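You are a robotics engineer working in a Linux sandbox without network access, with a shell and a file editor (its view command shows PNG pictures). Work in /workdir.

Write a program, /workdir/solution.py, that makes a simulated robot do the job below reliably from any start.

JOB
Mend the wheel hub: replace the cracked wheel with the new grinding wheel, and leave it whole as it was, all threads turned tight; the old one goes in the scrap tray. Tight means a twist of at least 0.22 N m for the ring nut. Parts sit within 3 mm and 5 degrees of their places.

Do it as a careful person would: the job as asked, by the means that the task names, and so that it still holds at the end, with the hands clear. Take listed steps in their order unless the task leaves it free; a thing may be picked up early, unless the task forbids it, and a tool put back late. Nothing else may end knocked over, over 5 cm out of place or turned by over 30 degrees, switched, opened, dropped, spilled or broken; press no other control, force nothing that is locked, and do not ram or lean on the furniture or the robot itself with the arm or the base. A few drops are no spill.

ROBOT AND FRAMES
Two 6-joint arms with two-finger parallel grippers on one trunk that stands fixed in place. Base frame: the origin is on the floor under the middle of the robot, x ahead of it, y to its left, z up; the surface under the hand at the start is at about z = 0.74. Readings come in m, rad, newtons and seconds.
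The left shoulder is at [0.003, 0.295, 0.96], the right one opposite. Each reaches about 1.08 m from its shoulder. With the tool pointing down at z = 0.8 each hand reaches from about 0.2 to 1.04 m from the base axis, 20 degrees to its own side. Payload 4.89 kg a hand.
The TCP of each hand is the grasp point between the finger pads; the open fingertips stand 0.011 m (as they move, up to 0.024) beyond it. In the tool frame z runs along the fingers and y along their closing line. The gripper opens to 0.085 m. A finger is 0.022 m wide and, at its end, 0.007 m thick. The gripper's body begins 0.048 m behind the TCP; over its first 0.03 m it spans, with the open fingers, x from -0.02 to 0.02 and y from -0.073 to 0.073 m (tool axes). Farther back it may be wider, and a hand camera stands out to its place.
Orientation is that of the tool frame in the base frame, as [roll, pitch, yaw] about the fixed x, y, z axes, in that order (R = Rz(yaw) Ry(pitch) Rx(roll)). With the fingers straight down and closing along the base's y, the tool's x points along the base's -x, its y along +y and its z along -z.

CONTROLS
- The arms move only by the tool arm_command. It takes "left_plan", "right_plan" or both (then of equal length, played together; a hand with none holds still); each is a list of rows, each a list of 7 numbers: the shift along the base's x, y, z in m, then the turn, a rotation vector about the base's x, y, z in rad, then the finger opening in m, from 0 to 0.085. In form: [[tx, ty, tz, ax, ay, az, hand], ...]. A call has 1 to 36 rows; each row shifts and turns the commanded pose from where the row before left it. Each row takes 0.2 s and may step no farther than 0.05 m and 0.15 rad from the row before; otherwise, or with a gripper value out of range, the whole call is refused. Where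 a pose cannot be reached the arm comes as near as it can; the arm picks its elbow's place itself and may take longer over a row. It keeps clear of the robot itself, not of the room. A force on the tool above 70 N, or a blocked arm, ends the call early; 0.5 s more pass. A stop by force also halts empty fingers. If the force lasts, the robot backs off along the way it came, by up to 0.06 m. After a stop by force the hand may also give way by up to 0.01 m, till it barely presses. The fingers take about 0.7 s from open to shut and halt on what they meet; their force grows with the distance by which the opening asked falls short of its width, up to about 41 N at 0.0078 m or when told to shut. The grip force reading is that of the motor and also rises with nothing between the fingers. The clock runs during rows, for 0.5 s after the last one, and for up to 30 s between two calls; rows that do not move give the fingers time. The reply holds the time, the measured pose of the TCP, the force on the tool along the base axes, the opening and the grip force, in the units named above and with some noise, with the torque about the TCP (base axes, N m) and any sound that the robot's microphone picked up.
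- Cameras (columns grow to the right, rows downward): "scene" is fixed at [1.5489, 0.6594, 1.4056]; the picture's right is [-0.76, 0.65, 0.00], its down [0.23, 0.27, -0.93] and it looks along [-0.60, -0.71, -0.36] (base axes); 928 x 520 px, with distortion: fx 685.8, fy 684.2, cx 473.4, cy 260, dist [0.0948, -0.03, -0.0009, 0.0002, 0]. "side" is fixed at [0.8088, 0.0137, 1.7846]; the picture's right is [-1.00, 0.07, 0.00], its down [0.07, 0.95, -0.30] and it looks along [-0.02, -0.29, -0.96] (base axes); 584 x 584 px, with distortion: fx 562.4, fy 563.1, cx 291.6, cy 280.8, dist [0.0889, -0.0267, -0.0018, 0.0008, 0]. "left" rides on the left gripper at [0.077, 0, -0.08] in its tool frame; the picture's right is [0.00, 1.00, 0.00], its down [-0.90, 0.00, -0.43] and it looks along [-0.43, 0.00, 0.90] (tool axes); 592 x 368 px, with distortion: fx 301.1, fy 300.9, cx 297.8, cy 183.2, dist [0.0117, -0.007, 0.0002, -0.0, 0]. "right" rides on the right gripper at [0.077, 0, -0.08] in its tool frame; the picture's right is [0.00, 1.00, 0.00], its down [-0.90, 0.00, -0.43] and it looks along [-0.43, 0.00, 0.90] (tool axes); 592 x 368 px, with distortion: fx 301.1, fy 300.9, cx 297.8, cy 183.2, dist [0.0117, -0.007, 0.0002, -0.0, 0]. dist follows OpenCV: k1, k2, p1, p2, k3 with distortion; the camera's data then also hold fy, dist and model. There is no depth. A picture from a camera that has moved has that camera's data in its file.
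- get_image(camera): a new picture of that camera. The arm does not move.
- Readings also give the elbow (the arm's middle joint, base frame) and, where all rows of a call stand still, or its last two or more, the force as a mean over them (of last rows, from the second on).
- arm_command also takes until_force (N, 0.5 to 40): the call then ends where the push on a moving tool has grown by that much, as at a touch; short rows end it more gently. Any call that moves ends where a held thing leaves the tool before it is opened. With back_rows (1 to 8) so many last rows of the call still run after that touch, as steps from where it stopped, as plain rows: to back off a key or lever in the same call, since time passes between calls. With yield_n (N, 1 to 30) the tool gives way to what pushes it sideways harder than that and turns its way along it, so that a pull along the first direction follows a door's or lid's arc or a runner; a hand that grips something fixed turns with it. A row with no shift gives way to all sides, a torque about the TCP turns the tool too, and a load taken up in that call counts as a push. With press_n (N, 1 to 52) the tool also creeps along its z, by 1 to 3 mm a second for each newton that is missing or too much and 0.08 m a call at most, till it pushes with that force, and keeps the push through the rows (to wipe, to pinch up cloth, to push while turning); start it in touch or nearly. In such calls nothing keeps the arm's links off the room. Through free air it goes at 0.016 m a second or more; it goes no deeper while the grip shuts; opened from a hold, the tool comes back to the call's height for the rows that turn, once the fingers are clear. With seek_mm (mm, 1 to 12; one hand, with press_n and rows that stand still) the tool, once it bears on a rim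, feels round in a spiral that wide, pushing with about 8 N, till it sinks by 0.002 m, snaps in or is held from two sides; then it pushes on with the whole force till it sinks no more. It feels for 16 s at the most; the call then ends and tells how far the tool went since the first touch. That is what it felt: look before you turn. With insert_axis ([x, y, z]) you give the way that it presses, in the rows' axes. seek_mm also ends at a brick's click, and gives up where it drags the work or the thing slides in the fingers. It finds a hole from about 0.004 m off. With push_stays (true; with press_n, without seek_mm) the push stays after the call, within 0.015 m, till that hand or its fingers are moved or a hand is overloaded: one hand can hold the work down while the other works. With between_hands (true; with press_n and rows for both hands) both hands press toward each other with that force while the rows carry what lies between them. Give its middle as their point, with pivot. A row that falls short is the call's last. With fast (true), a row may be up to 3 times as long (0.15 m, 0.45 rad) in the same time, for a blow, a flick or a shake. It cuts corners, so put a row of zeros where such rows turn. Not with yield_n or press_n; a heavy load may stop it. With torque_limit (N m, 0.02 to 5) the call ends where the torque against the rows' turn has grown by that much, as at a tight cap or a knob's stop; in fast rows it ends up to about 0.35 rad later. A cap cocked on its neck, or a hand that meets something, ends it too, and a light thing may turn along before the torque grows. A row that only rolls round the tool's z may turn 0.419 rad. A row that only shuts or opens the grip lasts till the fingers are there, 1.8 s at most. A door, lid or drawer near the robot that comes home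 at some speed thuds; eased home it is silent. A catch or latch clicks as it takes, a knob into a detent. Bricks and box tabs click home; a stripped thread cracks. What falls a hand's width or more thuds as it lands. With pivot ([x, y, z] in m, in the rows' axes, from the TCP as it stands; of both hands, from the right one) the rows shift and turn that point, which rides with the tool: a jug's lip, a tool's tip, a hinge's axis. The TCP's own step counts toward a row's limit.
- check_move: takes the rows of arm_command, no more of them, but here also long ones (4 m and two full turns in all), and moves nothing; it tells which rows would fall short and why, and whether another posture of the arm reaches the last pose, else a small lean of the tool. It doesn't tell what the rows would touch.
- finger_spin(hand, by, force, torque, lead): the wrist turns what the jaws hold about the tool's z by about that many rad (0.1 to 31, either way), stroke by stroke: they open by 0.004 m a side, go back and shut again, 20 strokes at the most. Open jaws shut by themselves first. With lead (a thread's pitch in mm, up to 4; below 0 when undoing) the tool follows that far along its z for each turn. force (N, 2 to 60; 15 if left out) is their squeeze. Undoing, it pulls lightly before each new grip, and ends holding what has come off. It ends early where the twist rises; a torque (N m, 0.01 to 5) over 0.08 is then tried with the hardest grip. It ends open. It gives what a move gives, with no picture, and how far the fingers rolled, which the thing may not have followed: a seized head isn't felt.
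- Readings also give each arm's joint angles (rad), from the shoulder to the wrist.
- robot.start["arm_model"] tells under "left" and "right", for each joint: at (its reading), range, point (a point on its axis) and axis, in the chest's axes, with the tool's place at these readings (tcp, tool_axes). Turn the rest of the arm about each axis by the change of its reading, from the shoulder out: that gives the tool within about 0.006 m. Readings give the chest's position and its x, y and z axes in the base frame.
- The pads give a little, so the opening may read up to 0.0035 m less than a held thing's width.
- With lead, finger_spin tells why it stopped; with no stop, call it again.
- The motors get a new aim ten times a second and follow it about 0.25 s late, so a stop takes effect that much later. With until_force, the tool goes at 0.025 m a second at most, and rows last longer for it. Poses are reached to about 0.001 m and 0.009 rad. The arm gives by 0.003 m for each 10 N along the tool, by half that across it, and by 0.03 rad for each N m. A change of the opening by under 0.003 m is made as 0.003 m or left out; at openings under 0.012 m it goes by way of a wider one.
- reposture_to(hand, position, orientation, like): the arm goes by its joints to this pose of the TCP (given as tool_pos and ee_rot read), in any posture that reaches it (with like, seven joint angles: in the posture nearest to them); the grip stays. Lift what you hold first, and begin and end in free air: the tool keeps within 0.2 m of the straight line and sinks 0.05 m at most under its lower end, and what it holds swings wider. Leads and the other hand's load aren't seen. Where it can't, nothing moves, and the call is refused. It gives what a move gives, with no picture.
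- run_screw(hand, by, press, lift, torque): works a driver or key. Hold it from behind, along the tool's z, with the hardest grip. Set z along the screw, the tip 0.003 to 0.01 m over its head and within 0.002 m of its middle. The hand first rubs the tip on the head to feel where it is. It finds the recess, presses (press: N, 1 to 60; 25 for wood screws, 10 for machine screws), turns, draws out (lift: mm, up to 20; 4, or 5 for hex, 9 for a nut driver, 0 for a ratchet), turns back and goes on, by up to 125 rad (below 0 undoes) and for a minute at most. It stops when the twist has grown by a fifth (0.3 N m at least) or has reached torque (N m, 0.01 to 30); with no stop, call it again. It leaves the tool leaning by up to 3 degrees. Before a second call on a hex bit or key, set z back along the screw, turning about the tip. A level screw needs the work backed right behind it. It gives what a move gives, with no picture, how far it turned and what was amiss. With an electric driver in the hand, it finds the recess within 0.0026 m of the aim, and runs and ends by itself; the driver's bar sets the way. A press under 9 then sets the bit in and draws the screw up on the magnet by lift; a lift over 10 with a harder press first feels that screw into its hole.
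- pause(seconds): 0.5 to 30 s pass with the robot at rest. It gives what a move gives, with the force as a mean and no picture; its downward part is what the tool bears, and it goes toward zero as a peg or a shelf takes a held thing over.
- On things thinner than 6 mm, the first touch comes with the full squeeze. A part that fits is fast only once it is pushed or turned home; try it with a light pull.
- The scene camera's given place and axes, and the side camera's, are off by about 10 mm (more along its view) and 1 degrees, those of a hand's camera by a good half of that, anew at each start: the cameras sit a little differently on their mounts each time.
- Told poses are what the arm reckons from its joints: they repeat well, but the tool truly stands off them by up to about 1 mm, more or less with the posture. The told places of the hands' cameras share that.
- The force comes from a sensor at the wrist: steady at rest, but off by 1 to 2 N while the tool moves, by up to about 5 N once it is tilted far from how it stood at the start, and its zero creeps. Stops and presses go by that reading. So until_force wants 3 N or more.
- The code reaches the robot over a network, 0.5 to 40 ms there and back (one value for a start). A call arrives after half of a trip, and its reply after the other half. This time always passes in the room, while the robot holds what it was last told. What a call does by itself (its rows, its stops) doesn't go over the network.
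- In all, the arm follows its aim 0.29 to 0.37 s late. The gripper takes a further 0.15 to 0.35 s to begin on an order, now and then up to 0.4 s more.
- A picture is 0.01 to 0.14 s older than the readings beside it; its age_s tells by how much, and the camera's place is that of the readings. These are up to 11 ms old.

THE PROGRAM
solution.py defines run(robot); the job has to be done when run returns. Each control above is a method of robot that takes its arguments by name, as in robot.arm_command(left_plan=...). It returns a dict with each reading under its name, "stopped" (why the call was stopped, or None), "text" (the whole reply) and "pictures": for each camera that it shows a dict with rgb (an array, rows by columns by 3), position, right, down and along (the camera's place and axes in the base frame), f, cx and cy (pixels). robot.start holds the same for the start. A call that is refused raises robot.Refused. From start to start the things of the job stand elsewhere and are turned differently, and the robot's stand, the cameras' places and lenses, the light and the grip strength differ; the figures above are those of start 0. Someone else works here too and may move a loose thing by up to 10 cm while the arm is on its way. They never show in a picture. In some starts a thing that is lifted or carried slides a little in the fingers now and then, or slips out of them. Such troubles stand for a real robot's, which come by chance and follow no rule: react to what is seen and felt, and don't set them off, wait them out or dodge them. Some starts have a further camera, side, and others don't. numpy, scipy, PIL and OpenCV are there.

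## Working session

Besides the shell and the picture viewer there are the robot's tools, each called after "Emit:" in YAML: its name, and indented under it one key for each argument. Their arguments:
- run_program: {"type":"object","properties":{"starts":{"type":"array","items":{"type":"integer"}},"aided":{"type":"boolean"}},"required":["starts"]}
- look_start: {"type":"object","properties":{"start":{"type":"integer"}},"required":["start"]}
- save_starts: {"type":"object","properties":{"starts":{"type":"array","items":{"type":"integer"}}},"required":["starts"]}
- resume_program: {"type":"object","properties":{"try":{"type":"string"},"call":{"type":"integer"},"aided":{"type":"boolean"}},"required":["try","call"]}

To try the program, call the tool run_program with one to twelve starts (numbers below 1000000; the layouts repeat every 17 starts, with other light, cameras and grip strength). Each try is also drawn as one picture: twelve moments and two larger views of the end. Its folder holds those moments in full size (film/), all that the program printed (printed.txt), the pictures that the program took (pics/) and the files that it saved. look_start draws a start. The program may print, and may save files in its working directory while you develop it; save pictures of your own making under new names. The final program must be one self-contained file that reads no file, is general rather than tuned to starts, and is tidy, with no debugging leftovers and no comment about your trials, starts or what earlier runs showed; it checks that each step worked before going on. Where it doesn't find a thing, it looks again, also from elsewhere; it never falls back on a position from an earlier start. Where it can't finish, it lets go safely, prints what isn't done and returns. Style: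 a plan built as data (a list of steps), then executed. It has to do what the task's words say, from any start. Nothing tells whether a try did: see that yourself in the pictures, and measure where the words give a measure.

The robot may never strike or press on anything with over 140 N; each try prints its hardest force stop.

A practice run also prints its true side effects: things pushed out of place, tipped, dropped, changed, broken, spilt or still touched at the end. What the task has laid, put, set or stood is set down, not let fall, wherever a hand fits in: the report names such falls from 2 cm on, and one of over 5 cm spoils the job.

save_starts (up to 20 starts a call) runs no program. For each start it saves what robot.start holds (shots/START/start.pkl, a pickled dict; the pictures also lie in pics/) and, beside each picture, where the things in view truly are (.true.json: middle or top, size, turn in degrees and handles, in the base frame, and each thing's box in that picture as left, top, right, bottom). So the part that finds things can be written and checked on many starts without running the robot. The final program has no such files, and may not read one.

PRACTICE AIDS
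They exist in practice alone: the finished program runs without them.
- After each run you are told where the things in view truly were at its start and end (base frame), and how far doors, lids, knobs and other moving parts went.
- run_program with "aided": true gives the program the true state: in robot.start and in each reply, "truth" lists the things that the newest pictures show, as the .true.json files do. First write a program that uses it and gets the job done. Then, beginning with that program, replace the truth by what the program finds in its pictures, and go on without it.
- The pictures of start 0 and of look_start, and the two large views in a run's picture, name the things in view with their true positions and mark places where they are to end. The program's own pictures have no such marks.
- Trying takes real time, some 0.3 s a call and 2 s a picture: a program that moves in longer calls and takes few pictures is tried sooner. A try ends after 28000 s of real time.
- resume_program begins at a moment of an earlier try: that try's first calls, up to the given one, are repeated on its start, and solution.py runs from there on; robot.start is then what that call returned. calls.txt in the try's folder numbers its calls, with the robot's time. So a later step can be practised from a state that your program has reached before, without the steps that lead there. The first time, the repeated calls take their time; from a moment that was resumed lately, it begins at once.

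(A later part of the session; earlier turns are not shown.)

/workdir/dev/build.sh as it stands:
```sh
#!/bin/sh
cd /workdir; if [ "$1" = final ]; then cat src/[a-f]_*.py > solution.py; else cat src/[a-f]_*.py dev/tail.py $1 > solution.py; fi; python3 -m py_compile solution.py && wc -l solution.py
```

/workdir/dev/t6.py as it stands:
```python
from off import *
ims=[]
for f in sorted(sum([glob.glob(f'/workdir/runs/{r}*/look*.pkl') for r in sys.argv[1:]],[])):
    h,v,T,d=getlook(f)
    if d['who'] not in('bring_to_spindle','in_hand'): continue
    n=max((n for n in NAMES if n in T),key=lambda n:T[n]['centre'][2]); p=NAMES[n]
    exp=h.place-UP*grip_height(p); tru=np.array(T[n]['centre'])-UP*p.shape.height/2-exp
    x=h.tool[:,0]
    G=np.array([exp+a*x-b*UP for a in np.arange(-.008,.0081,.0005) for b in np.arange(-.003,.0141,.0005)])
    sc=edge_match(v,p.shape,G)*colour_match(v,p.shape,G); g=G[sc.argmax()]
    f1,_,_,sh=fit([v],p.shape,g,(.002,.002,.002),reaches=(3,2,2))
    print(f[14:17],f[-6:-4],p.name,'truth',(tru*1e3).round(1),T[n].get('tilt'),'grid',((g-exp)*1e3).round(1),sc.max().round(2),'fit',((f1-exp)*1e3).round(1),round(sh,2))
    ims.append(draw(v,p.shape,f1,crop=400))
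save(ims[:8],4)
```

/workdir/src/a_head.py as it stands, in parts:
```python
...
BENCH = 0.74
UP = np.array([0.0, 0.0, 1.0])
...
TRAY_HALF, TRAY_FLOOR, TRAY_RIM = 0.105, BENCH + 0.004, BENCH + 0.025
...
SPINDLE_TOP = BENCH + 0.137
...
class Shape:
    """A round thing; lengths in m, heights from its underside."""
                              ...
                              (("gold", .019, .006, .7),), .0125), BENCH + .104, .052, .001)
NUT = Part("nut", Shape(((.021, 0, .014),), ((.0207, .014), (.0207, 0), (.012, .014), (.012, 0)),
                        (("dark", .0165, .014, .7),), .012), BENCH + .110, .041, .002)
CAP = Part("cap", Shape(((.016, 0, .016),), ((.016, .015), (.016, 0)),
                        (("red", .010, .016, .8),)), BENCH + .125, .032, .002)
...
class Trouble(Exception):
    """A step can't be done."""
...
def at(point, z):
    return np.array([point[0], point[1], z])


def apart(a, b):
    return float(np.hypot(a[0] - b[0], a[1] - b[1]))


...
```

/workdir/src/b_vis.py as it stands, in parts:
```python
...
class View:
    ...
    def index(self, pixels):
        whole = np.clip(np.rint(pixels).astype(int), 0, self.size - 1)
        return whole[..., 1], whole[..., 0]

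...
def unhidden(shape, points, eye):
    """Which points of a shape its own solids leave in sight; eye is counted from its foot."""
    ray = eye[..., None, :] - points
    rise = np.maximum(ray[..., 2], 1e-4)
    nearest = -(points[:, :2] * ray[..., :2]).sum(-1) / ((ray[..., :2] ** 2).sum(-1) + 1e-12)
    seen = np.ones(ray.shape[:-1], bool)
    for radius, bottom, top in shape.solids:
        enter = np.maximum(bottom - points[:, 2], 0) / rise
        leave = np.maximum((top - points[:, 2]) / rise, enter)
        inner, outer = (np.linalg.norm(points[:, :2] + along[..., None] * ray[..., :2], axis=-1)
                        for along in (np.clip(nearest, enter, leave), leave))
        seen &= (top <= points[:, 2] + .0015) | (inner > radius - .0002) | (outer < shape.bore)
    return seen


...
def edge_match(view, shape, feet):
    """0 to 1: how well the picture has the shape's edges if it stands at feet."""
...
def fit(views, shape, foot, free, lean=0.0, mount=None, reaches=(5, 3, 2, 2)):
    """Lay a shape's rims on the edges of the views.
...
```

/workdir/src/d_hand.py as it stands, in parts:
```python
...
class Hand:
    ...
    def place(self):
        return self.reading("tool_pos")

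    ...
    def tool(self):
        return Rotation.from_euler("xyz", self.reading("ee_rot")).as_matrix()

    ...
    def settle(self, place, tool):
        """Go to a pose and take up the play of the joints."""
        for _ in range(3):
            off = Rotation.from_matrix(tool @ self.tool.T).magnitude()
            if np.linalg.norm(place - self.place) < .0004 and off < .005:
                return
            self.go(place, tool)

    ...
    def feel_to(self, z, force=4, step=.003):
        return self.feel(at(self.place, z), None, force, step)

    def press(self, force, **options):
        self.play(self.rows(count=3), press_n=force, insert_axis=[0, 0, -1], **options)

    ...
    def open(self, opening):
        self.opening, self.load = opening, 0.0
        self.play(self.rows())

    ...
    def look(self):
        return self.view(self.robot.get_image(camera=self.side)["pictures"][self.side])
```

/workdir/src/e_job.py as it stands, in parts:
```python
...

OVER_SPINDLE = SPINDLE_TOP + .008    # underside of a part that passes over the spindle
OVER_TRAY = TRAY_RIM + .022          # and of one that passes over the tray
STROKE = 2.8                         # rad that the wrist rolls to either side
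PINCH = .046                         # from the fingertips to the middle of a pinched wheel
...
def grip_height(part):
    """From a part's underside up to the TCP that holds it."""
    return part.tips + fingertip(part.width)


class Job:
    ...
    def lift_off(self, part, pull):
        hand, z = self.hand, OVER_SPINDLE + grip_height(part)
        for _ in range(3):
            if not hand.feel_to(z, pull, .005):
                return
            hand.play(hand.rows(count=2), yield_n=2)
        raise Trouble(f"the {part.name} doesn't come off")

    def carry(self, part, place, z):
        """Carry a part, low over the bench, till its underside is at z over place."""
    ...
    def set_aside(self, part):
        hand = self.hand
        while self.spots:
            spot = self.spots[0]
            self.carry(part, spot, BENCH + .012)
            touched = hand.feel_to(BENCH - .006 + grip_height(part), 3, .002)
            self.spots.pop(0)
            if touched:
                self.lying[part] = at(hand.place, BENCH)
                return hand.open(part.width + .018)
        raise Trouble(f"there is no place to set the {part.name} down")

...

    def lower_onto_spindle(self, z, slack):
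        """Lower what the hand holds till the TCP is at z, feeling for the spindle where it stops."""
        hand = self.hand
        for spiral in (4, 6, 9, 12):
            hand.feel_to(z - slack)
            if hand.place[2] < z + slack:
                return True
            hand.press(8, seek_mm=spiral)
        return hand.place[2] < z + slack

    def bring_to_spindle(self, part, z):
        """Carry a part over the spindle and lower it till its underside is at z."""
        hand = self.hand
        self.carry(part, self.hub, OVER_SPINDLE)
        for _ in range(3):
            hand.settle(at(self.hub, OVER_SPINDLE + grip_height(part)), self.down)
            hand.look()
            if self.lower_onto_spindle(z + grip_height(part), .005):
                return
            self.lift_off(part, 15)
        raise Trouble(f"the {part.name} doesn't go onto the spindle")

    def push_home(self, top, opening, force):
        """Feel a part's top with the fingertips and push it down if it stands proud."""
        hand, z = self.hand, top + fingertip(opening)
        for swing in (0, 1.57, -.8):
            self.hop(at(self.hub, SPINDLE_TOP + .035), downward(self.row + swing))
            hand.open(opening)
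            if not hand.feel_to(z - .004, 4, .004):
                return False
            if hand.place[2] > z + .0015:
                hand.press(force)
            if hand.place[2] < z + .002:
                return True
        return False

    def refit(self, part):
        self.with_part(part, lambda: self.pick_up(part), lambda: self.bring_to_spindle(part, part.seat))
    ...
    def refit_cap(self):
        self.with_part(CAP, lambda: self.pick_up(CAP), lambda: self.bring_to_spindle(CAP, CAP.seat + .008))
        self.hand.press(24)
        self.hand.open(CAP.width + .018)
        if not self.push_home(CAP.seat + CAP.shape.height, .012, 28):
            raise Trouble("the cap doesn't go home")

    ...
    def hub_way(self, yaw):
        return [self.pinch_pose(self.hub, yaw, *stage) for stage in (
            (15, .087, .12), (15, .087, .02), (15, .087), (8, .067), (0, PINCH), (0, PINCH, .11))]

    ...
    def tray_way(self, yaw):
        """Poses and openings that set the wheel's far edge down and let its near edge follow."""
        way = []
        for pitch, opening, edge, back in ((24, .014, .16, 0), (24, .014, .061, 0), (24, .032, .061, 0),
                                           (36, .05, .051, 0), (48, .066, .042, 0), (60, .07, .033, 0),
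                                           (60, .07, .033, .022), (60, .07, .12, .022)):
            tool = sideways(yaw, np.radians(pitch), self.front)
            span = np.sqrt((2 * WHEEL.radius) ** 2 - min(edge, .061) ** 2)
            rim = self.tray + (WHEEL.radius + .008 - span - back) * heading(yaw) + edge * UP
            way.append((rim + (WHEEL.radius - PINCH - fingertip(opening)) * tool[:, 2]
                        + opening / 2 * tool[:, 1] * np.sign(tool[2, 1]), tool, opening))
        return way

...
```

View /tmp/m.png

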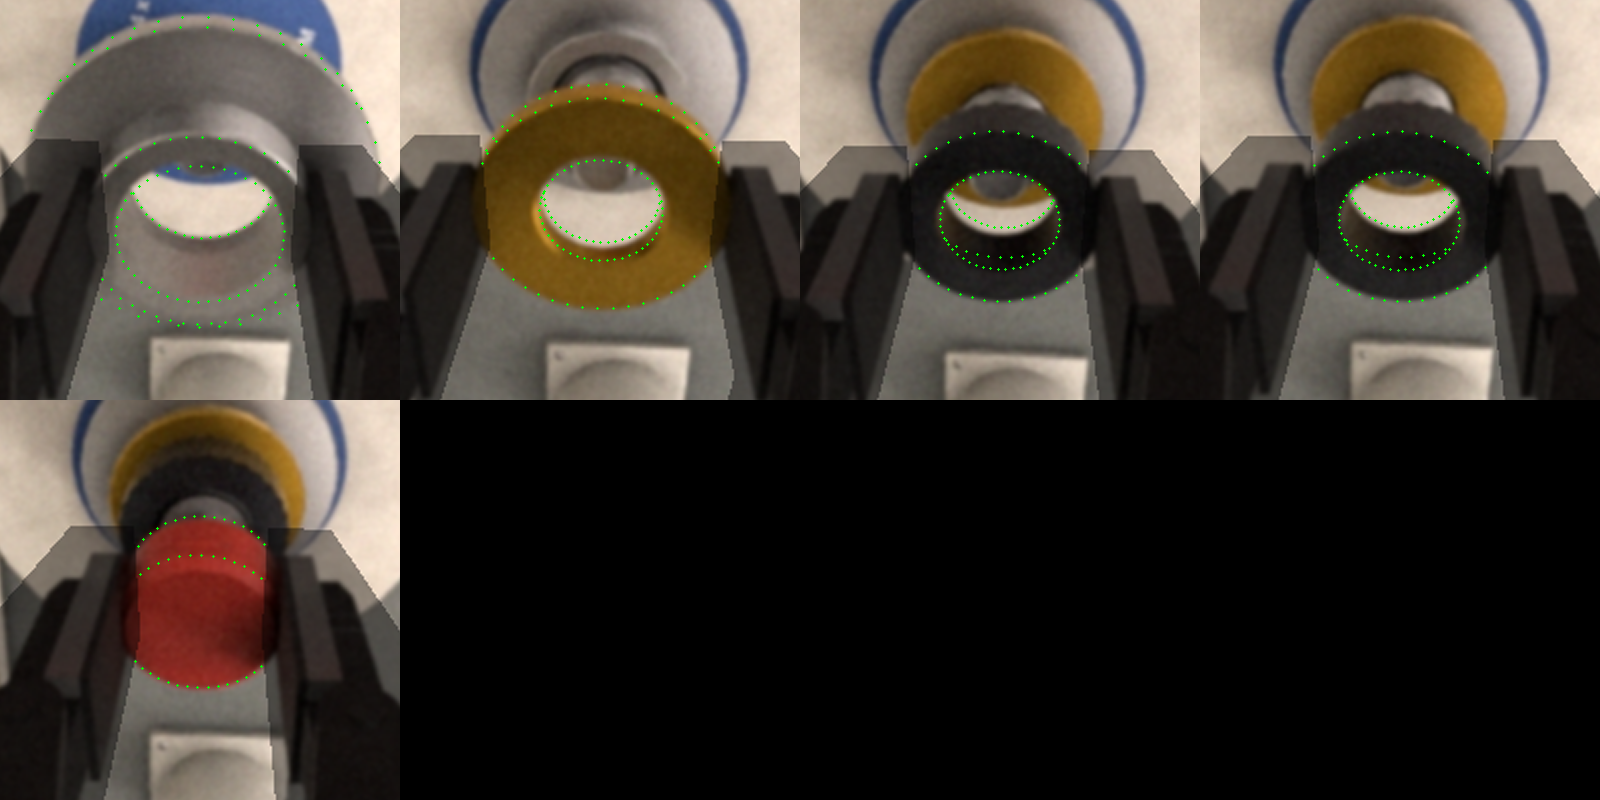

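```bash
cd /workdir/src; python3 - <<'E'
p='b_vis.py'; s=open(p).read()
s=s.replace('''        inner, outer = (np.linalg.norm(points[:, :2] + along[..., None] * ray[..., :2], axis=-1)
                        for along in (np.clip(nearest, enter, leave), leave))
        seen &= (top <= points[:, 2] + .0015) | (inner > radius - .0002) | (outer < shape.bore)
''','''        least, first, last = (np.linalg.norm(points[:, :2] + far[..., None] * ray[..., :2], axis=-1)
                              for far in (np.clip(nearest, enter, leave), enter, leave))
        seen &= ((top <= points[:, 2] + .0015) | (least > radius - .0002)
                 | (np.maximum(first, last) < shape.bore + .0002))
''')
open(p,'w').write(s)
p='a_head.py'; s=open(p).read()
s=s.replace('Shape(((.021, 0, .014),), ((.0207','Shape(((.0207, 0, .014),), ((.0207')
open(p,'w').write(s)
p='e_job.py'; s=open(p).read()
s=s.replace("OVER_SPINDLE = SPINDLE_TOP + .008 ","OVER_SPINDLE = SPINDLE_TOP + .018 ").replace("OVER_TRAY = TRAY_RIM + .022","OVER_TRAY = TRAY_RIM + .024")
s=s.replace("self.carry(part, spot, BENCH + .012)","self.carry(part, spot, BENCH + .02)")
i=s.index('    def lower_onto_spindle'); j=s.index('    def push_home')
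s=s[:i]+'''    def lower_onto_spindle(self, z, slack):
        """Lower what the hand holds till the TCP is at z, feeling for the spindle where it stops."""
        hand = self.hand
        for spiral in (4, 6, 9, 12):
            hand.feel_to(z - .006)
            if hand.place[2] < z + slack:
                return True
            hand.press(8, seek_mm=spiral)
            if hand.place[2] < z + slack:
                return True
        return False

    def in_hand(self, part):
        """How far a part has slid in the fingers, as the hand camera sees it."""
        hand = self.hand
        view, held = hand.look(), hand.place - grip_height(part) * UP
        feet = np.array([held + x * hand.tool[:, 0] - z * UP
                         for x in np.arange(-.008, .0081, .0005) for z in np.arange(-.002, .014, .0005)])
        scores = edge_match(view, part.shape, feet) - 5 * np.linalg.norm((feet - held)[:, :2], axis=1)
        foot, _, _, share = fit([view], part.shape, feet[scores.argmax()], (.002, .002, .002),
                                reaches=(3, 2))
        slide = (foot - held) * (share > .5)
        return at(slide * (apart(foot, held) > .002), min(slide[2], 0))

    def bring_to_spindle(self, part, z):
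        """Carry a part over the spindle and lower it till its underside is at z."""
        hand, lift = self.hand, grip_height(part)
        self.carry(part, self.hub, OVER_SPINDLE)
        for _ in range(3):
            slide = self.in_hand(part)
            hand.settle(at(self.hub - slide, OVER_SPINDLE + lift), self.down)
            if self.lower_onto_spindle(z + lift - slide[2], .008):
                return
            self.lift_off(part, 15)
        raise Trouble(f"the {part.name} doesn't go onto the spindle")

'''+s[j:]
s=s.replace("self.bring_to_spindle(CAP, CAP.seat + .008))","self.bring_to_spindle(CAP, CAP.seat + .003))")
s=s.replace("(60, .07, .033, .022), (60, .07, .12, .022)","(60, .07, .033, .02), (60, .07, .12, .02)").replace("WHEEL.radius + .008 - span","WHEEL.radius + .001 - span")
s=s.replace("(0, PINCH), (0, PINCH, .11))","(0, PINCH), (0, PINCH, .11))")
open(p,'w').write(s)
E
cd ../dev; python3 t6.py 020; ./build.sh
```

```text
020 13 flange truth [-1.4  1.7 -1.2] 0 grid [-0.5 -0.   0. ] 0.58 fit [-0.7  0.5  1.5] 0.58
020 15 washer truth [-1.7  1.8 -0.4] 0 grid [ 0.5  0.  -0.5] 0.71 fit [ 1.2  0.3 -1.7] 0.55
020 17 nut truth [-1.2  1.  -7.8] 0 grid [-1. -0. -5.] 0.72 fit [-0.5  0.  -6.2] 0.66
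020 18 nut truth [ 0.   1.3 -5.2] 1 grid [ 1.   0.  -4.5] 0.74 fit [ 1.  -0.4 -4.9] 0.69
020 20 cap truth [-1.3  1.1 -0.6] 0 grid [ 0.5  0.  -1. ] 0.72 fit [ 0.6  0.1 -1.2] 0.89
1372 solution.py
```

Emit:
run_program:
  starts: [10,3,1,14]
  aided: true

```text
start 10: the program ran to its end; ended at 621 s after 317 calls; force stops 0; side effects: none; picture: runs/021_start10/film.png
truly, at the start (base frame, m): grinding wheel middle [1.09, -0.18, 0.807], turned -180.0 degrees; outer flange middle [0.85, -0.19, 0.834], turned -180.0 degrees; thrust washer middle [0.85, -0.19, 0.847], turned -180.0 degrees; ring nut middle [0.85, -0.19, 0.857], turned 180.0 degrees; nose cap middle [0.85, -0.19, 0.873], turned -180.0 degrees; cracked wheel middle [0.85, -0.19, 0.817], turned 180.0 degrees; hub tray top [0.6, -0.19, 0.744], turned -180.0 degrees; scrap tray middle [0.6, -0.19, 0.752], turned -180.0 degrees
truly, at the end (base frame, m): grinding wheel middle [0.85, -0.19, 0.817], turned 156.0 degrees; outer flange middle [0.85, -0.19, 0.834], turned -179.0 degrees; thrust washer middle [0.85, -0.19, 0.847], turned -179.0 degrees; ring nut middle [0.85, -0.19, 0.857], turned 104.0 degrees; nose cap middle [0.85, -0.19, 0.873], turned 179.0 degrees; cracked wheel middle [0.617, -0.198, 0.751], turned -172.0 degrees; hub tray top [0.6, -0.19, 0.744], turned 180.0 degrees; scrap tray middle [0.6, -0.19, 0.752], turned 180.0 degrees; leaflet middle [0.828, -0.448, 0.873], turned 178.0 degrees
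Done: find the hub.
Done: measure the hub.
Done: find the new wheel, the tray and room on the bench.
Done: take the cap off.
Done: unscrew the nut.
Done: take the washer off.
Done: take the flange off.
Done: lay the cracked wheel in the scrap tray.
Done: fetch the new wheel.
Done: put the new wheel on.
Done: put the flange on.
Done: put the washer on.
Done: start the nut.
The nut holds a twist of 0.40 N m.
Done: tighten the nut.
Done: push the cap on.
Done: check the hub and the tray.

start 3: the program ran to its end; ended at 634 s after 326 calls; force stops 0; side effects: none; picture: runs/021_start3/film.png
truly, at the start (base frame, m): grinding wheel middle [0.969, 0.431, 0.807], turned -135.0 degrees; outer flange middle [0.806, 0.255, 0.834], turned -135.0 degrees; thrust washer middle [0.806, 0.255, 0.847], turned -135.0 degrees; ring nut middle [0.806, 0.255, 0.857], turned -135.0 degrees; nose cap middle [0.806, 0.255, 0.873], turned -135.0 degrees; cracked wheel middle [0.806, 0.255, 0.817], turned -135.0 degrees; hub tray top [0.629, 0.078, 0.744], turned -135.0 degrees; scrap tray middle [0.629, 0.078, 0.752], turned -135.0 degrees
truly, at the end (base frame, m): grinding wheel middle [0.806, 0.254, 0.817], turned -148.0 degrees; outer flange middle [0.807, 0.255, 0.834], turned -138.0 degrees; thrust washer middle [0.806, 0.254, 0.847], turned -138.0 degrees; ring nut middle [0.806, 0.255, 0.857], turned -174.0 degrees; nose cap middle [0.806, 0.255, 0.873], turned -150.0 degrees; cracked wheel middle [0.647, 0.082, 0.751], turned -118.0 degrees; hub tray top [0.629, 0.078, 0.744], turned -135.0 degrees; scrap tray middle [0.629, 0.078, 0.752], turned -135.0 degrees; leaflet middle [0.938, 0.017, 0.873], turned -138.0 degrees
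Done: find the hub.
Done: measure the hub.
Done: find the new wheel, the tray and room on the bench.
Done: take the cap off.
Done: unscrew the nut.
Done: take the washer off.
Done: take the flange off.
Done: lay the cracked wheel in the scrap tray.
Done: fetch the new wheel.
Done: put the new wheel on.
Done: put the flange on.
Done: put the washer on.
Done: start the nut.
The nut holds a twist of 0.39 N m.
Done: tighten the nut.
Done: push the cap on.
Done: check the hub and the tray.

start 1: the program ran to its end; ended at 643 s after 333 calls; force stops 0; side effects: none; picture: runs/021_start1/film.png
truly, at the start (base frame, m): grinding wheel middle [1.09, -0.23, 0.807], turned -180.0 degrees; outer flange middle [0.85, -0.24, 0.834], turned -180.0 degrees; thrust washer middle [0.85, -0.24, 0.847], turned -180.0 degrees; ring nut middle [0.85, -0.24, 0.857], turned 180.0 degrees; nose cap middle [0.85, -0.24, 0.873], turned -180.0 degrees; cracked wheel middle [0.85, -0.24, 0.817], turned 180.0 degrees; hub tray top [0.6, -0.24, 0.744], turned -180.0 degrees; scrap tray middle [0.6, -0.24, 0.752], turned -180.0 degrees; leaflet middle [0.95, -0.49, 0.873], turned -172.0 degrees
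truly, at the end (base frame, m): grinding wheel middle [0.85, -0.24, 0.817], turned 161.0 degrees; outer flange middle [0.85, -0.24, 0.834], turned -180.0 degrees; thrust washer middle [0.85, -0.24, 0.847], turned -179.0 degrees; ring nut middle [0.85, -0.24, 0.857], turned 109.0 degrees; nose cap middle [0.85, -0.24, 0.873], turned 180.0 degrees; cracked wheel middle [0.615, -0.249, 0.751], turned -168.0 degrees; hub tray top [0.6, -0.24, 0.744], turned 180.0 degrees; scrap tray middle [0.6, -0.24, 0.752], turned 180.0 degrees; leaflet middle [0.95, -0.49, 0.873], turned -172.0 degrees
Done: find the hub.
Done: measure the hub.
Done: find the new wheel, the tray and room on the bench.
Done: take the cap off.
Done: unscrew the nut.
The washer slipped out of the fingers; looking for it.
Done: take the washer off.
Done: take the flange off.
Done: lay the cracked wheel in the scrap tray.
Done: fetch the new wheel.
Done: put the new wheel on.
Done: put the flange on.
Done: put the washer on.
Done: start the nut.
The nut holds a twist of 0.44 N m.
Done: tighten the nut.
Done: push the cap on.
Done: check the hub and the tray.

start 14: the program ran to its end; ended at 653 s after 321 calls; force stops 0; side effects: none; picture: runs/021_start14/film.png
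truly, at the start (base frame, m): grinding wheel middle [0.933, 0.467, 0.807], turned -135.0 degrees; outer flange middle [0.771, 0.29, 0.834], turned -135.0 degrees; thrust washer middle [0.771, 0.29, 0.847], turned -135.0 degrees; ring nut middle [0.771, 0.29, 0.857], turned -135.0 degrees; nose cap middle [0.771, 0.29, 0.873], turned -135.0 degrees; cracked wheel middle [0.771, 0.29, 0.817], turned -135.0 degrees; hub tray top [0.594, 0.113, 0.744], turned -135.0 degrees; scrap tray middle [0.594, 0.113, 0.752], turned -135.0 degrees; leaflet middle [0.864, 0.011, 0.873], turned -133.0 degrees
truly, at the end (base frame, m): grinding wheel middle [0.771, 0.29, 0.817], turned -150.0 degrees; outer flange middle [0.77, 0.29, 0.834], turned -136.0 degrees; thrust washer middle [0.771, 0.289, 0.847], turned -136.0 degrees; ring nut middle [0.771, 0.29, 0.857], turned -171.0 degrees; nose cap middle [0.771, 0.29, 0.873], turned -135.0 degrees; cracked wheel middle [0.612, 0.119, 0.751], turned -116.0 degrees; hub tray top [0.594, 0.113, 0.744], turned -135.0 degrees; scrap tray middle [0.594, 0.113, 0.752], turned -135.0 degrees; leaflet middle [0.864, 0.011, 0.873], turned -133.0 degrees
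Done: find the hub.
Done: measure the hub.
Done: find the new wheel, the tray and room on the bench.
Done: take the cap off.
Done: unscrew the nut.
Done: take the washer off.
Done: take the flange off.
Done: lay the cracked wheel in the scrap tray.
Done: fetch the new wheel.
Done: put the new wheel on.
Done: put the flange on.
Done: put the washer on.
Done: start the nut.
The nut holds a twist of 0.39 N m.
Done: tighten the nut.
Done: push the cap on.
Done: check the hub and the tray.
```

```bash
cd /workdir/runs; cat > ../dev/sum.py <<'E'
import sys,re,glob
for d in sorted(sum([glob.glob(f'/workdir/runs/{a}*') for a in sys.argv[1:]],[])):
    L=open(d+'/log.txt').read().split('\n'); print('##',d[14:])
    step=''
    for l in L:
        if l.startswith('=='): step=l[3:]
        m=re.match(r'([\d.]+) (\S+)\s+p=(\[.*?\]) F=(\[.*?\]) Tz=(\S+) w=(\S+) (STOP)?',l)
        if m:
            who=m[2]; F=eval(m[4]); extra=re.findall(r"\['.*",l); extra=extra[0] if extra else ''
            exp=any(k in who for k in('set_aside','lower_onto','push_home','nut_is_caught','tighten_nut<g','feel<feel_to<scrap'))
            if 'seek' in l: print('  ',step,'SEEK',m[1],re.findall(r'touch: (\[.*?\])',l),re.findall(r"seek_mm': (\d+)",l))
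            elif m[7] and not exp or 'thud' in extra or 'crack' in extra or 'short' in extra or 'reach' in extra or max(map(abs,F))>12 and 'press' not in who: print('  ',step,l[:125],extra[:200])
        if 'Trouble' in l or 'Error' in l: print('  ',l[:200])
E
python3 ../dev/sum.py 021; awk '/^== take the washer/,/^== take the flange/' 021_start1/log.txt | grep -v 'settle\|search \[\]' | cut -c1-330 | sed -n 4,30p
```

```text
## 021_start1
   take the washer off 206.5 feel<feel_to<lift_off              p=[ 0.8501 -0.2395  0.8914] F=[-0.5, -0.4, 0.1] Tz=0.02 w=0.0248 STOP {'until_force' ['stopped in row 6 (right hand): the held thing left the tool; the commanded pose is now the measured one']
## 021_start10
## 021_start14
   put the new wheel on SEEK 348.9 ['[-0.0006, 0.0001, -0.0296]'] ['4']
   put the flange on SEEK 423.0 ['[0.0001, 0.0011, -0.0018]'] ['4']
## 021_start3
   put the new wheel on SEEK 322.9 ['[-0.0008, 0.0001, -0.0291]'] ['4']
   put the washer on 405.2 open<grasp<pick_up                 p=[ 0.5659 -0.1036  0.7695] F=[-2.5, 3.1, 16.3] Tz=-0.03 w=0.0    
199.3 feel<reach_down<take_from_hub      p=[ 0.8503 -0.2397  0.8654] F=[-0.5, -0.1, 0.9] Tz=0.05 w=0.0699  {'until_force': 8} 
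204.9 open<grasp<take_from_hub           p=[ 0.8502 -0.2393  0.8654] F=[-0.3, -0.1, 0.3] Tz=0.06 w=0.0521   
206.5 feel<feel_to<lift_off              p=[ 0.8501 -0.2395  0.8914] F=[-0.5, -0.4, 0.1] Tz=0.02 w=0.0248 STOP {'until_force': 10} ['stopped in row 6 (right hand): the held thing left the tool; the commanded pose is now the measured one']
208.4 open<locate<pick_up                p=[ 0.8502 -0.2397  0.8916] F=[-0.3, -0.1, -0.2] Tz=0.02 w=0.0853   
209.4 travel<go<hop                      p=[ 0.8502 -0.2397  0.9163] F=[-0.4, 0.3, -0.1] Tz=0.03 w=0.0853   
LOOK 7 locate
   T grinding  [1.09, -0.23, 0.807] t0; outer fla [0.85, -0.24, 0.834] t0; thrust wa [0.85, -0.24, 0.847] t0; ring nut [0.431, -0.23, 0.747] t0; nose cap [0.434, -0.142, 0.748] t0; cracked w [0.85, -0.24, 0.817] t0; scrap tra [0.6, -0.24, 0.752] t0
   search [(0.2, array([ 0.8701, -0.2408,  0.74  ])), (0.19, array([ 0.8641, -0.2608,  0.74  ]))]
211.1 travel<go<hop                      p=[ 0.8504 -0.2386  1.0005] F=[-0.5, 0.0, -0.3] Tz=0.06 w=0.0853   
LOOK 8 locate
   T grinding  [1.09, -0.23, 0.807] t0; outer fla [0.85, -0.24, 0.834] t0; thrust wa [0.85, -0.24, 0.847] t0; ring nut [0.431, -0.23, 0.747] t0; nose cap [0.434, -0.142, 0.748] t0; cracked w [0.85, -0.24, 0.817] t0; scrap tra [0.6, -0.24, 0.752] t0
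   search [(0.57, array([ 0.8948, -0.2402,  0.74  ])), (0.41, array([ 0.8748, -0.2475,  0.74  ]))]
   search [(0.63, array([ 0.8901, -0.2395,  0.758 ])), (0.44, array([ 0.8694, -0.2462,  0.758 ]))]
   search [(0.67, array([ 0.8568, -0.2402,  0.824 ])), (0.19, array([ 0.8394, -0.2475,  0.824 ]))]
215.1 travel<go<hop                      p=[ 0.856  -0.241   0.9439] F=[-0.6, 0.5, 0.5] Tz=0.05 w=0.0853   
LOOK 9 confirm
   T grinding  [1.09, -0.23, 0.807] t0; outer fla [0.85, -0.24, 0.834] t0; thrust wa [0.85, -0.24, 0.847] t0; ring nut [0.431, -0.23, 0.747] t0; nose cap [0.434, -0.142, 0.748] t0; cracked w [0.85, -0.24, 0.817] t0; scrap tra [0.6, -0.24, 0.752] t0
   search [(0.6, array([ 0.8514, -0.2342,  0.824 ]))]
218.3 travel<go<hop                      p=[ 0.8518 -0.234   0.9447] F=[-0.2, -0.1, 0.5] Tz=0.03 w=0.0853   
LOOK 10 confirm
   T grinding  [1.09, -0.23, 0.807] t0; outer fla [0.85, -0.24, 0.834] t0; thrust wa [0.85, -0.24, 0.847] t0; ring nut [0.431, -0.23, 0.747] t0; nose cap [0.434, -0.142, 0.748] t0; cracked w [0.85, -0.24, 0.817] t0; scrap tra [0.6, -0.24, 0.752] t0
   search [(0.54, array([ 0.8548, -0.2388,  0.824 ]))]
   fit [array([ 0.8504, -0.2399,  0.843 ]), array([0., 0.]), array([0., 0., 0., 0., 0., 0.]), np.float64(0.6822)]
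219.8 open<pick_up<<lambda>              p=[ 0.8518 -0.2341  0.9447] F=[-0.1, 0.2, 0.4] Tz=0.04 w=0.0703   
221.1 travel<go<hop                      p=[ 0.8504 -0.2402  0.8945] F=[-0.1, 0.1, 1.1] Tz=0.05 w=0.0703   
226.2 feel<reach_down<pick_up            p=[ 0.8506 -0.2402  0.8651] F=[-0.1, 0.2, 0.3] Tz=0.05 w=0.0703  {'until_force': 8} 
231.6 open<grasp<pick_up                 p=[ 0.8506 -0.2403  0.8652] F=[-0.6, 0.5, 0.2] Tz=0.02 w=0.0521   
```

```bash
cd /workdir/dev; python3 t6.py 021
```

```text
021 17 flange truth [-0.8 -0.4  0.1] 1 grid [0.5 0.  0.5] 0.68 fit [0.7 0.1 0.7] 0.64
021 19 washer truth [-0.6 -0.7 -0.5] 1 grid [ 1.5  0.  -1.5] 0.75 fit [ 2.  -0.1 -2.3] 0.49
021 21 nut truth [-0.7 -0.4 -0.1] 0 grid [-0.5 -0.   1.5] 0.76 fit [-0.2  0.3  0.4] 0.6
021 23 cap truth [ 0.  -0.5  0.8] 1 grid [ 3.5  0.1 -3. ] 0.72 fit [ 1.8  0.  -0.8] 0.91
021 13 flange truth [-1.  -0.3 -0.8] 0 grid [-0.5 -0.   1.5] 0.72 fit [-0.   0.7  1. ] 0.76
021 15 washer truth [-0.6 -0.2 -0.5] 0 grid [ 1.5  0.  -2. ] 0.79 fit [ 1.6  0.5 -2.2] 0.63
021 17 nut truth [-0.9 -0.5 -0.1] 0 grid [-0.5 -0.   1.5] 0.75 fit [-1.   0.8  1.3] 0.67
021 19 cap truth [0.1 0.2 0. ] 0 grid [ 1.   0.  -0.5] 0.75 fit [ 1.2  0.5 -1. ] 0.94
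021 13 flange truth [-0.6 -0.6 -0. ] 1 grid [0. 0. 1.] 0.77 fit [0.3 0.4 1. ] 0.68
021 15 washer truth [-0.5  0.2  0.6] 0 grid [ 1.   1.1 -1. ] 0.82 fit [ 1.5  1.3 -1.5] 0.57
021 17 nut truth [ 0.6  0.7 -1.1] 0 grid [-0.3 -0.4  2.5] 0.81 fit [0.1 0.8 0.6] 0.67
021 19 cap truth [-0.3  0.3  0.4] 0 grid [ 1.   1.1 -1.5] 0.81 fit [ 1.1  0.7 -1.3] 0.94
021 13 flange truth [ 0.2  0.2 -1.9] 0 grid [ 0.3  0.4 -0.5] 0.65 fit [ 0.3  0.9 -1.1] 0.66
021 19 washer truth [-0.7 -0.1 -1. ] 1 grid [ 1.4  1.4 -2.5] 0.78 fit [ 0.6  1.  -1.4] 0.65
021 21 nut truth [-0.2 -0.2 -0.8] 0 grid [-0.7 -0.7  1.5] 0.67 fit [-0.8 -0.1  0.8] 0.66
021 23 cap truth [-0.8 -0.3  0.7] 0 grid [ 1.1  1.1 -0.5] 0.73 fit [ 1.   1.2 -0.5] 0.93
```

```bash
cd /workdir && wc -l src/*.py && cat src/a_head.py && cat dev/build.sh && cat dev/tail.py
```

```text
  100 src/a_head.py
  266 src/b_vis.py
  108 src/c_arm.py
  146 src/d_hand.py
  675 src/e_job.py
   31 src/f_run.py
 1326 total
"""Change the grinding wheel of the hub.

The cap, nut, washer and flange come off from above and wait on the bench.  The wheels are
wider than the gripper opens, so they are pinched at the rim with the fingers level.  Every
place is measured in the pictures, with the hand camera calibrated on the hub itself.
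"""
from dataclasses import dataclass

import cv2
import numpy as np
from scipy.ndimage import map_coordinates
from scipy.optimize import least_squares
from scipy.spatial.transform import Rotation

BENCH = 0.74
UP = np.array([0.0, 0.0, 1.0])
PITCH = 0.002            # of the nut's thread
TWIST = 0.38             # N m that the nut is tightened to
TRAY_HALF, TRAY_FLOOR, TRAY_RIM = 0.105, BENCH + 0.004, BENCH + 0.025
STAND_TOP, STAND_RADIUS = BENCH + 0.060, 0.035
SPINDLE_TOP = BENCH + 0.137


@dataclass(frozen=True)
class Shape:
    """A round thing; lengths in m, heights from its underside."""
    solids: tuple        # (radius, bottom, top) of its cylinders
    rims: tuple          # (radius, height) of the circles that show as edges
    patches: tuple       # (colour, radius, height, share of that circle that must show it)
    bore: float = 0.0

    @property
    def radius(self):
        return self.solids[0][0]

    @property
    def height(self):
        return self.solids[-1][2]


@dataclass(frozen=True)
class Part:
    name: str
    shape: Shape
    seat: float          # height of its underside on the hub
    width: float         # where it is gripped
    tips: float          # height of the fingertips over its underside


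WHEEL = Shape(((.075, 0, .014),), ((.075, .014), (.075, 0), (.0415, .014), (.016, .014)),
              (("blue", .021, .014, .6), ("blue", .038, .014, .6), ("plain", .050, .014, .6),
               ("plain", .066, .014, .6)))
WHEEL_SEAT = BENCH + 0.070
FLANGE = Part("flange", Shape(((.0375, 0, .006), (.022, .006, .020)),
                              ((.0375, .006), (.0375, 0), (.022, .020), (.016, .020), (.016, 0)),
                              (("plain", .031, .006, .7), ("plain", .019, .020, .7)), .016),
              BENCH + .084, .044, .009)
WASHER = Part("washer", Shape(((.026, 0, .006),),
                              ((.026, .006), (.026, 0), (.0125, .006), (.0125, 0)),
                              (("gold", .019, .006, .7),), .0125), BENCH + .104, .052, .001)
NUT = Part("nut", Shape(((.0207, 0, .014),), ((.0207, .014), (.0207, 0), (.012, .014), (.012, 0)),
                        (("dark", .0165, .014, .7),), .012), BENCH + .110, .041, .002)
CAP = Part("cap", Shape(((.016, 0, .016),), ((.016, .015), (.016, 0)),
                        (("red", .010, .016, .8),)), BENCH + .125, .032, .002)
HUB = Shape(((.075, 0, .014), (.0375, .014, .020), (.022, .020, .034), (.026, .034, .040),
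             (.021, .040, .054), (.016, .055, .071)),
            ((.075, .014), (.0415, .014), (.0375, .020), (.016, .070)),
            (("red", .008, .071, .8), ("blue", .040, .014, .2), ("plain", .052, .014, .6),
             ("plain", .066, .014, .6)))


class Trouble(Exception):
    """A step can't be done."""


class Slipped(Trouble):
    """What the hand held has left it."""


def turn(vector):
    return Rotation.from_rotvec(vector).as_matrix()


def heading(angle):
    return np.array([np.cos(angle), np.sin(angle), 0.0])


def at(point, z):
    return np.array([point[0], point[1], z])


def apart(a, b):
    return float(np.hypot(a[0] - b[0], a[1] - b[1]))


def fingertip(opening):
    """How far the fingertips stand beyond the TCP."""
    return np.sqrt(.0575 ** 2 - (opening / 2 - .0055) ** 2) - .033


#!/bin/sh
cd /workdir; if [ "$1" = final ]; then cat src/[a-f]_*.py > solution.py; else cat src/[a-f]_*.py dev/tail.py $1 > solution.py; fi; python3 -m py_compile solution.py && wc -l solution.py


# ---- dev logging
import pickle, sys, traceback
np.set_printoptions(precision=4, suppress=True, linewidth=220)
_LOG=open('log.txt','w'); _n=[0]
def _log(*a): print(*a,file=_LOG,flush=True)
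def _tr(r,pre='   T'):
    T=r.get('truth')
    if T:
        T=T['things'] if isinstance(T,dict) else T
        _log(pre,'; '.join(f"{t['name'][:9]} {t.get('centre')} t{t.get('tilt')}" for t in T if t['name'] not in('leaflet','hub tray')))
_play=Hand.play
def play(self,rows,**o):
    f=sys._getframe(1); names=[]
    while f and len(names)<3: names.append(f.f_code.co_name); f=f.f_back
    try: return _play(self,rows,**o)
    finally:
        L=self.reply; h=self.side
        extra=[l[:200] for l in L['text'].split('\n') if not l.startswith(('left_','right_','t:','chest')) and 'joints allow' not in l and 'the force on the tool changed' not in l]
        _log(f"{L['t']:.1f} {'<'.join(names):34s} p={self.place} F={L[h+'_contact_force']} Tz={L[h+'_torque'][2]} w={self.width} {'STOP' if L['stopped'] else ''}",o or '',extra or '')
Hand.play=play
def look(self):
    r=self.robot.get_image(camera=self.side); v=self.view(r['pictures'][self.side]); _n[0]+=1
    _log('LOOK',_n[0],sys._getframe(1).f_code.co_name); _tr(r)
    pickle.dump(dict(picture=r['pictures'][self.side],reply={k:x for k,x in self.reply.items() if k not in('pictures','arm_model')},side=self.side,mount=self.mount,truth=r.get('truth'),who=sys._getframe(1).f_code.co_name,cam=(self.camera_place,self.camera_axes),load=self.load),open(f'look{_n[0]:02d}.pkl','wb'))
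    return v
Hand.look=look
def _wrap(name):
    f=globals()[name]
    def g(*a,**k):
        r=f(*a,**k); _log('  ',name,[np.round(x,4) if not isinstance(x,tuple) else (round(x[0],2),x[1]) for x in r]); return r
    globals()[name]=g
for _x in('fit','search','find_tray'): _wrap(_x)
_bw=Job.best_way
def best_way(self,c,f,what):
    r=_bw(self,c,f,what); _log('  WAY',what,np.degrees(r[0]-self.row).round(1),r[1:],round(self.clearance(*f(*r)),4)); return r
Job.best_way=best_way
def _step(name,step):
    def g(job,*a):
        _log('==',name)
        try: step(job,*a)
        except Exception: _log(traceback.format_exc()); raise
        if name.startswith('find the new'): _log('  hub',job.hub,'spare',job.spare,'tray',job.tray,job.tray_yaw,'row',job.row,'spots',job.spots,'mount',job.hand.mount)
    return g
PLAN=[(n,_step(n,s),*a) for n,s,*a in PLAN]
```

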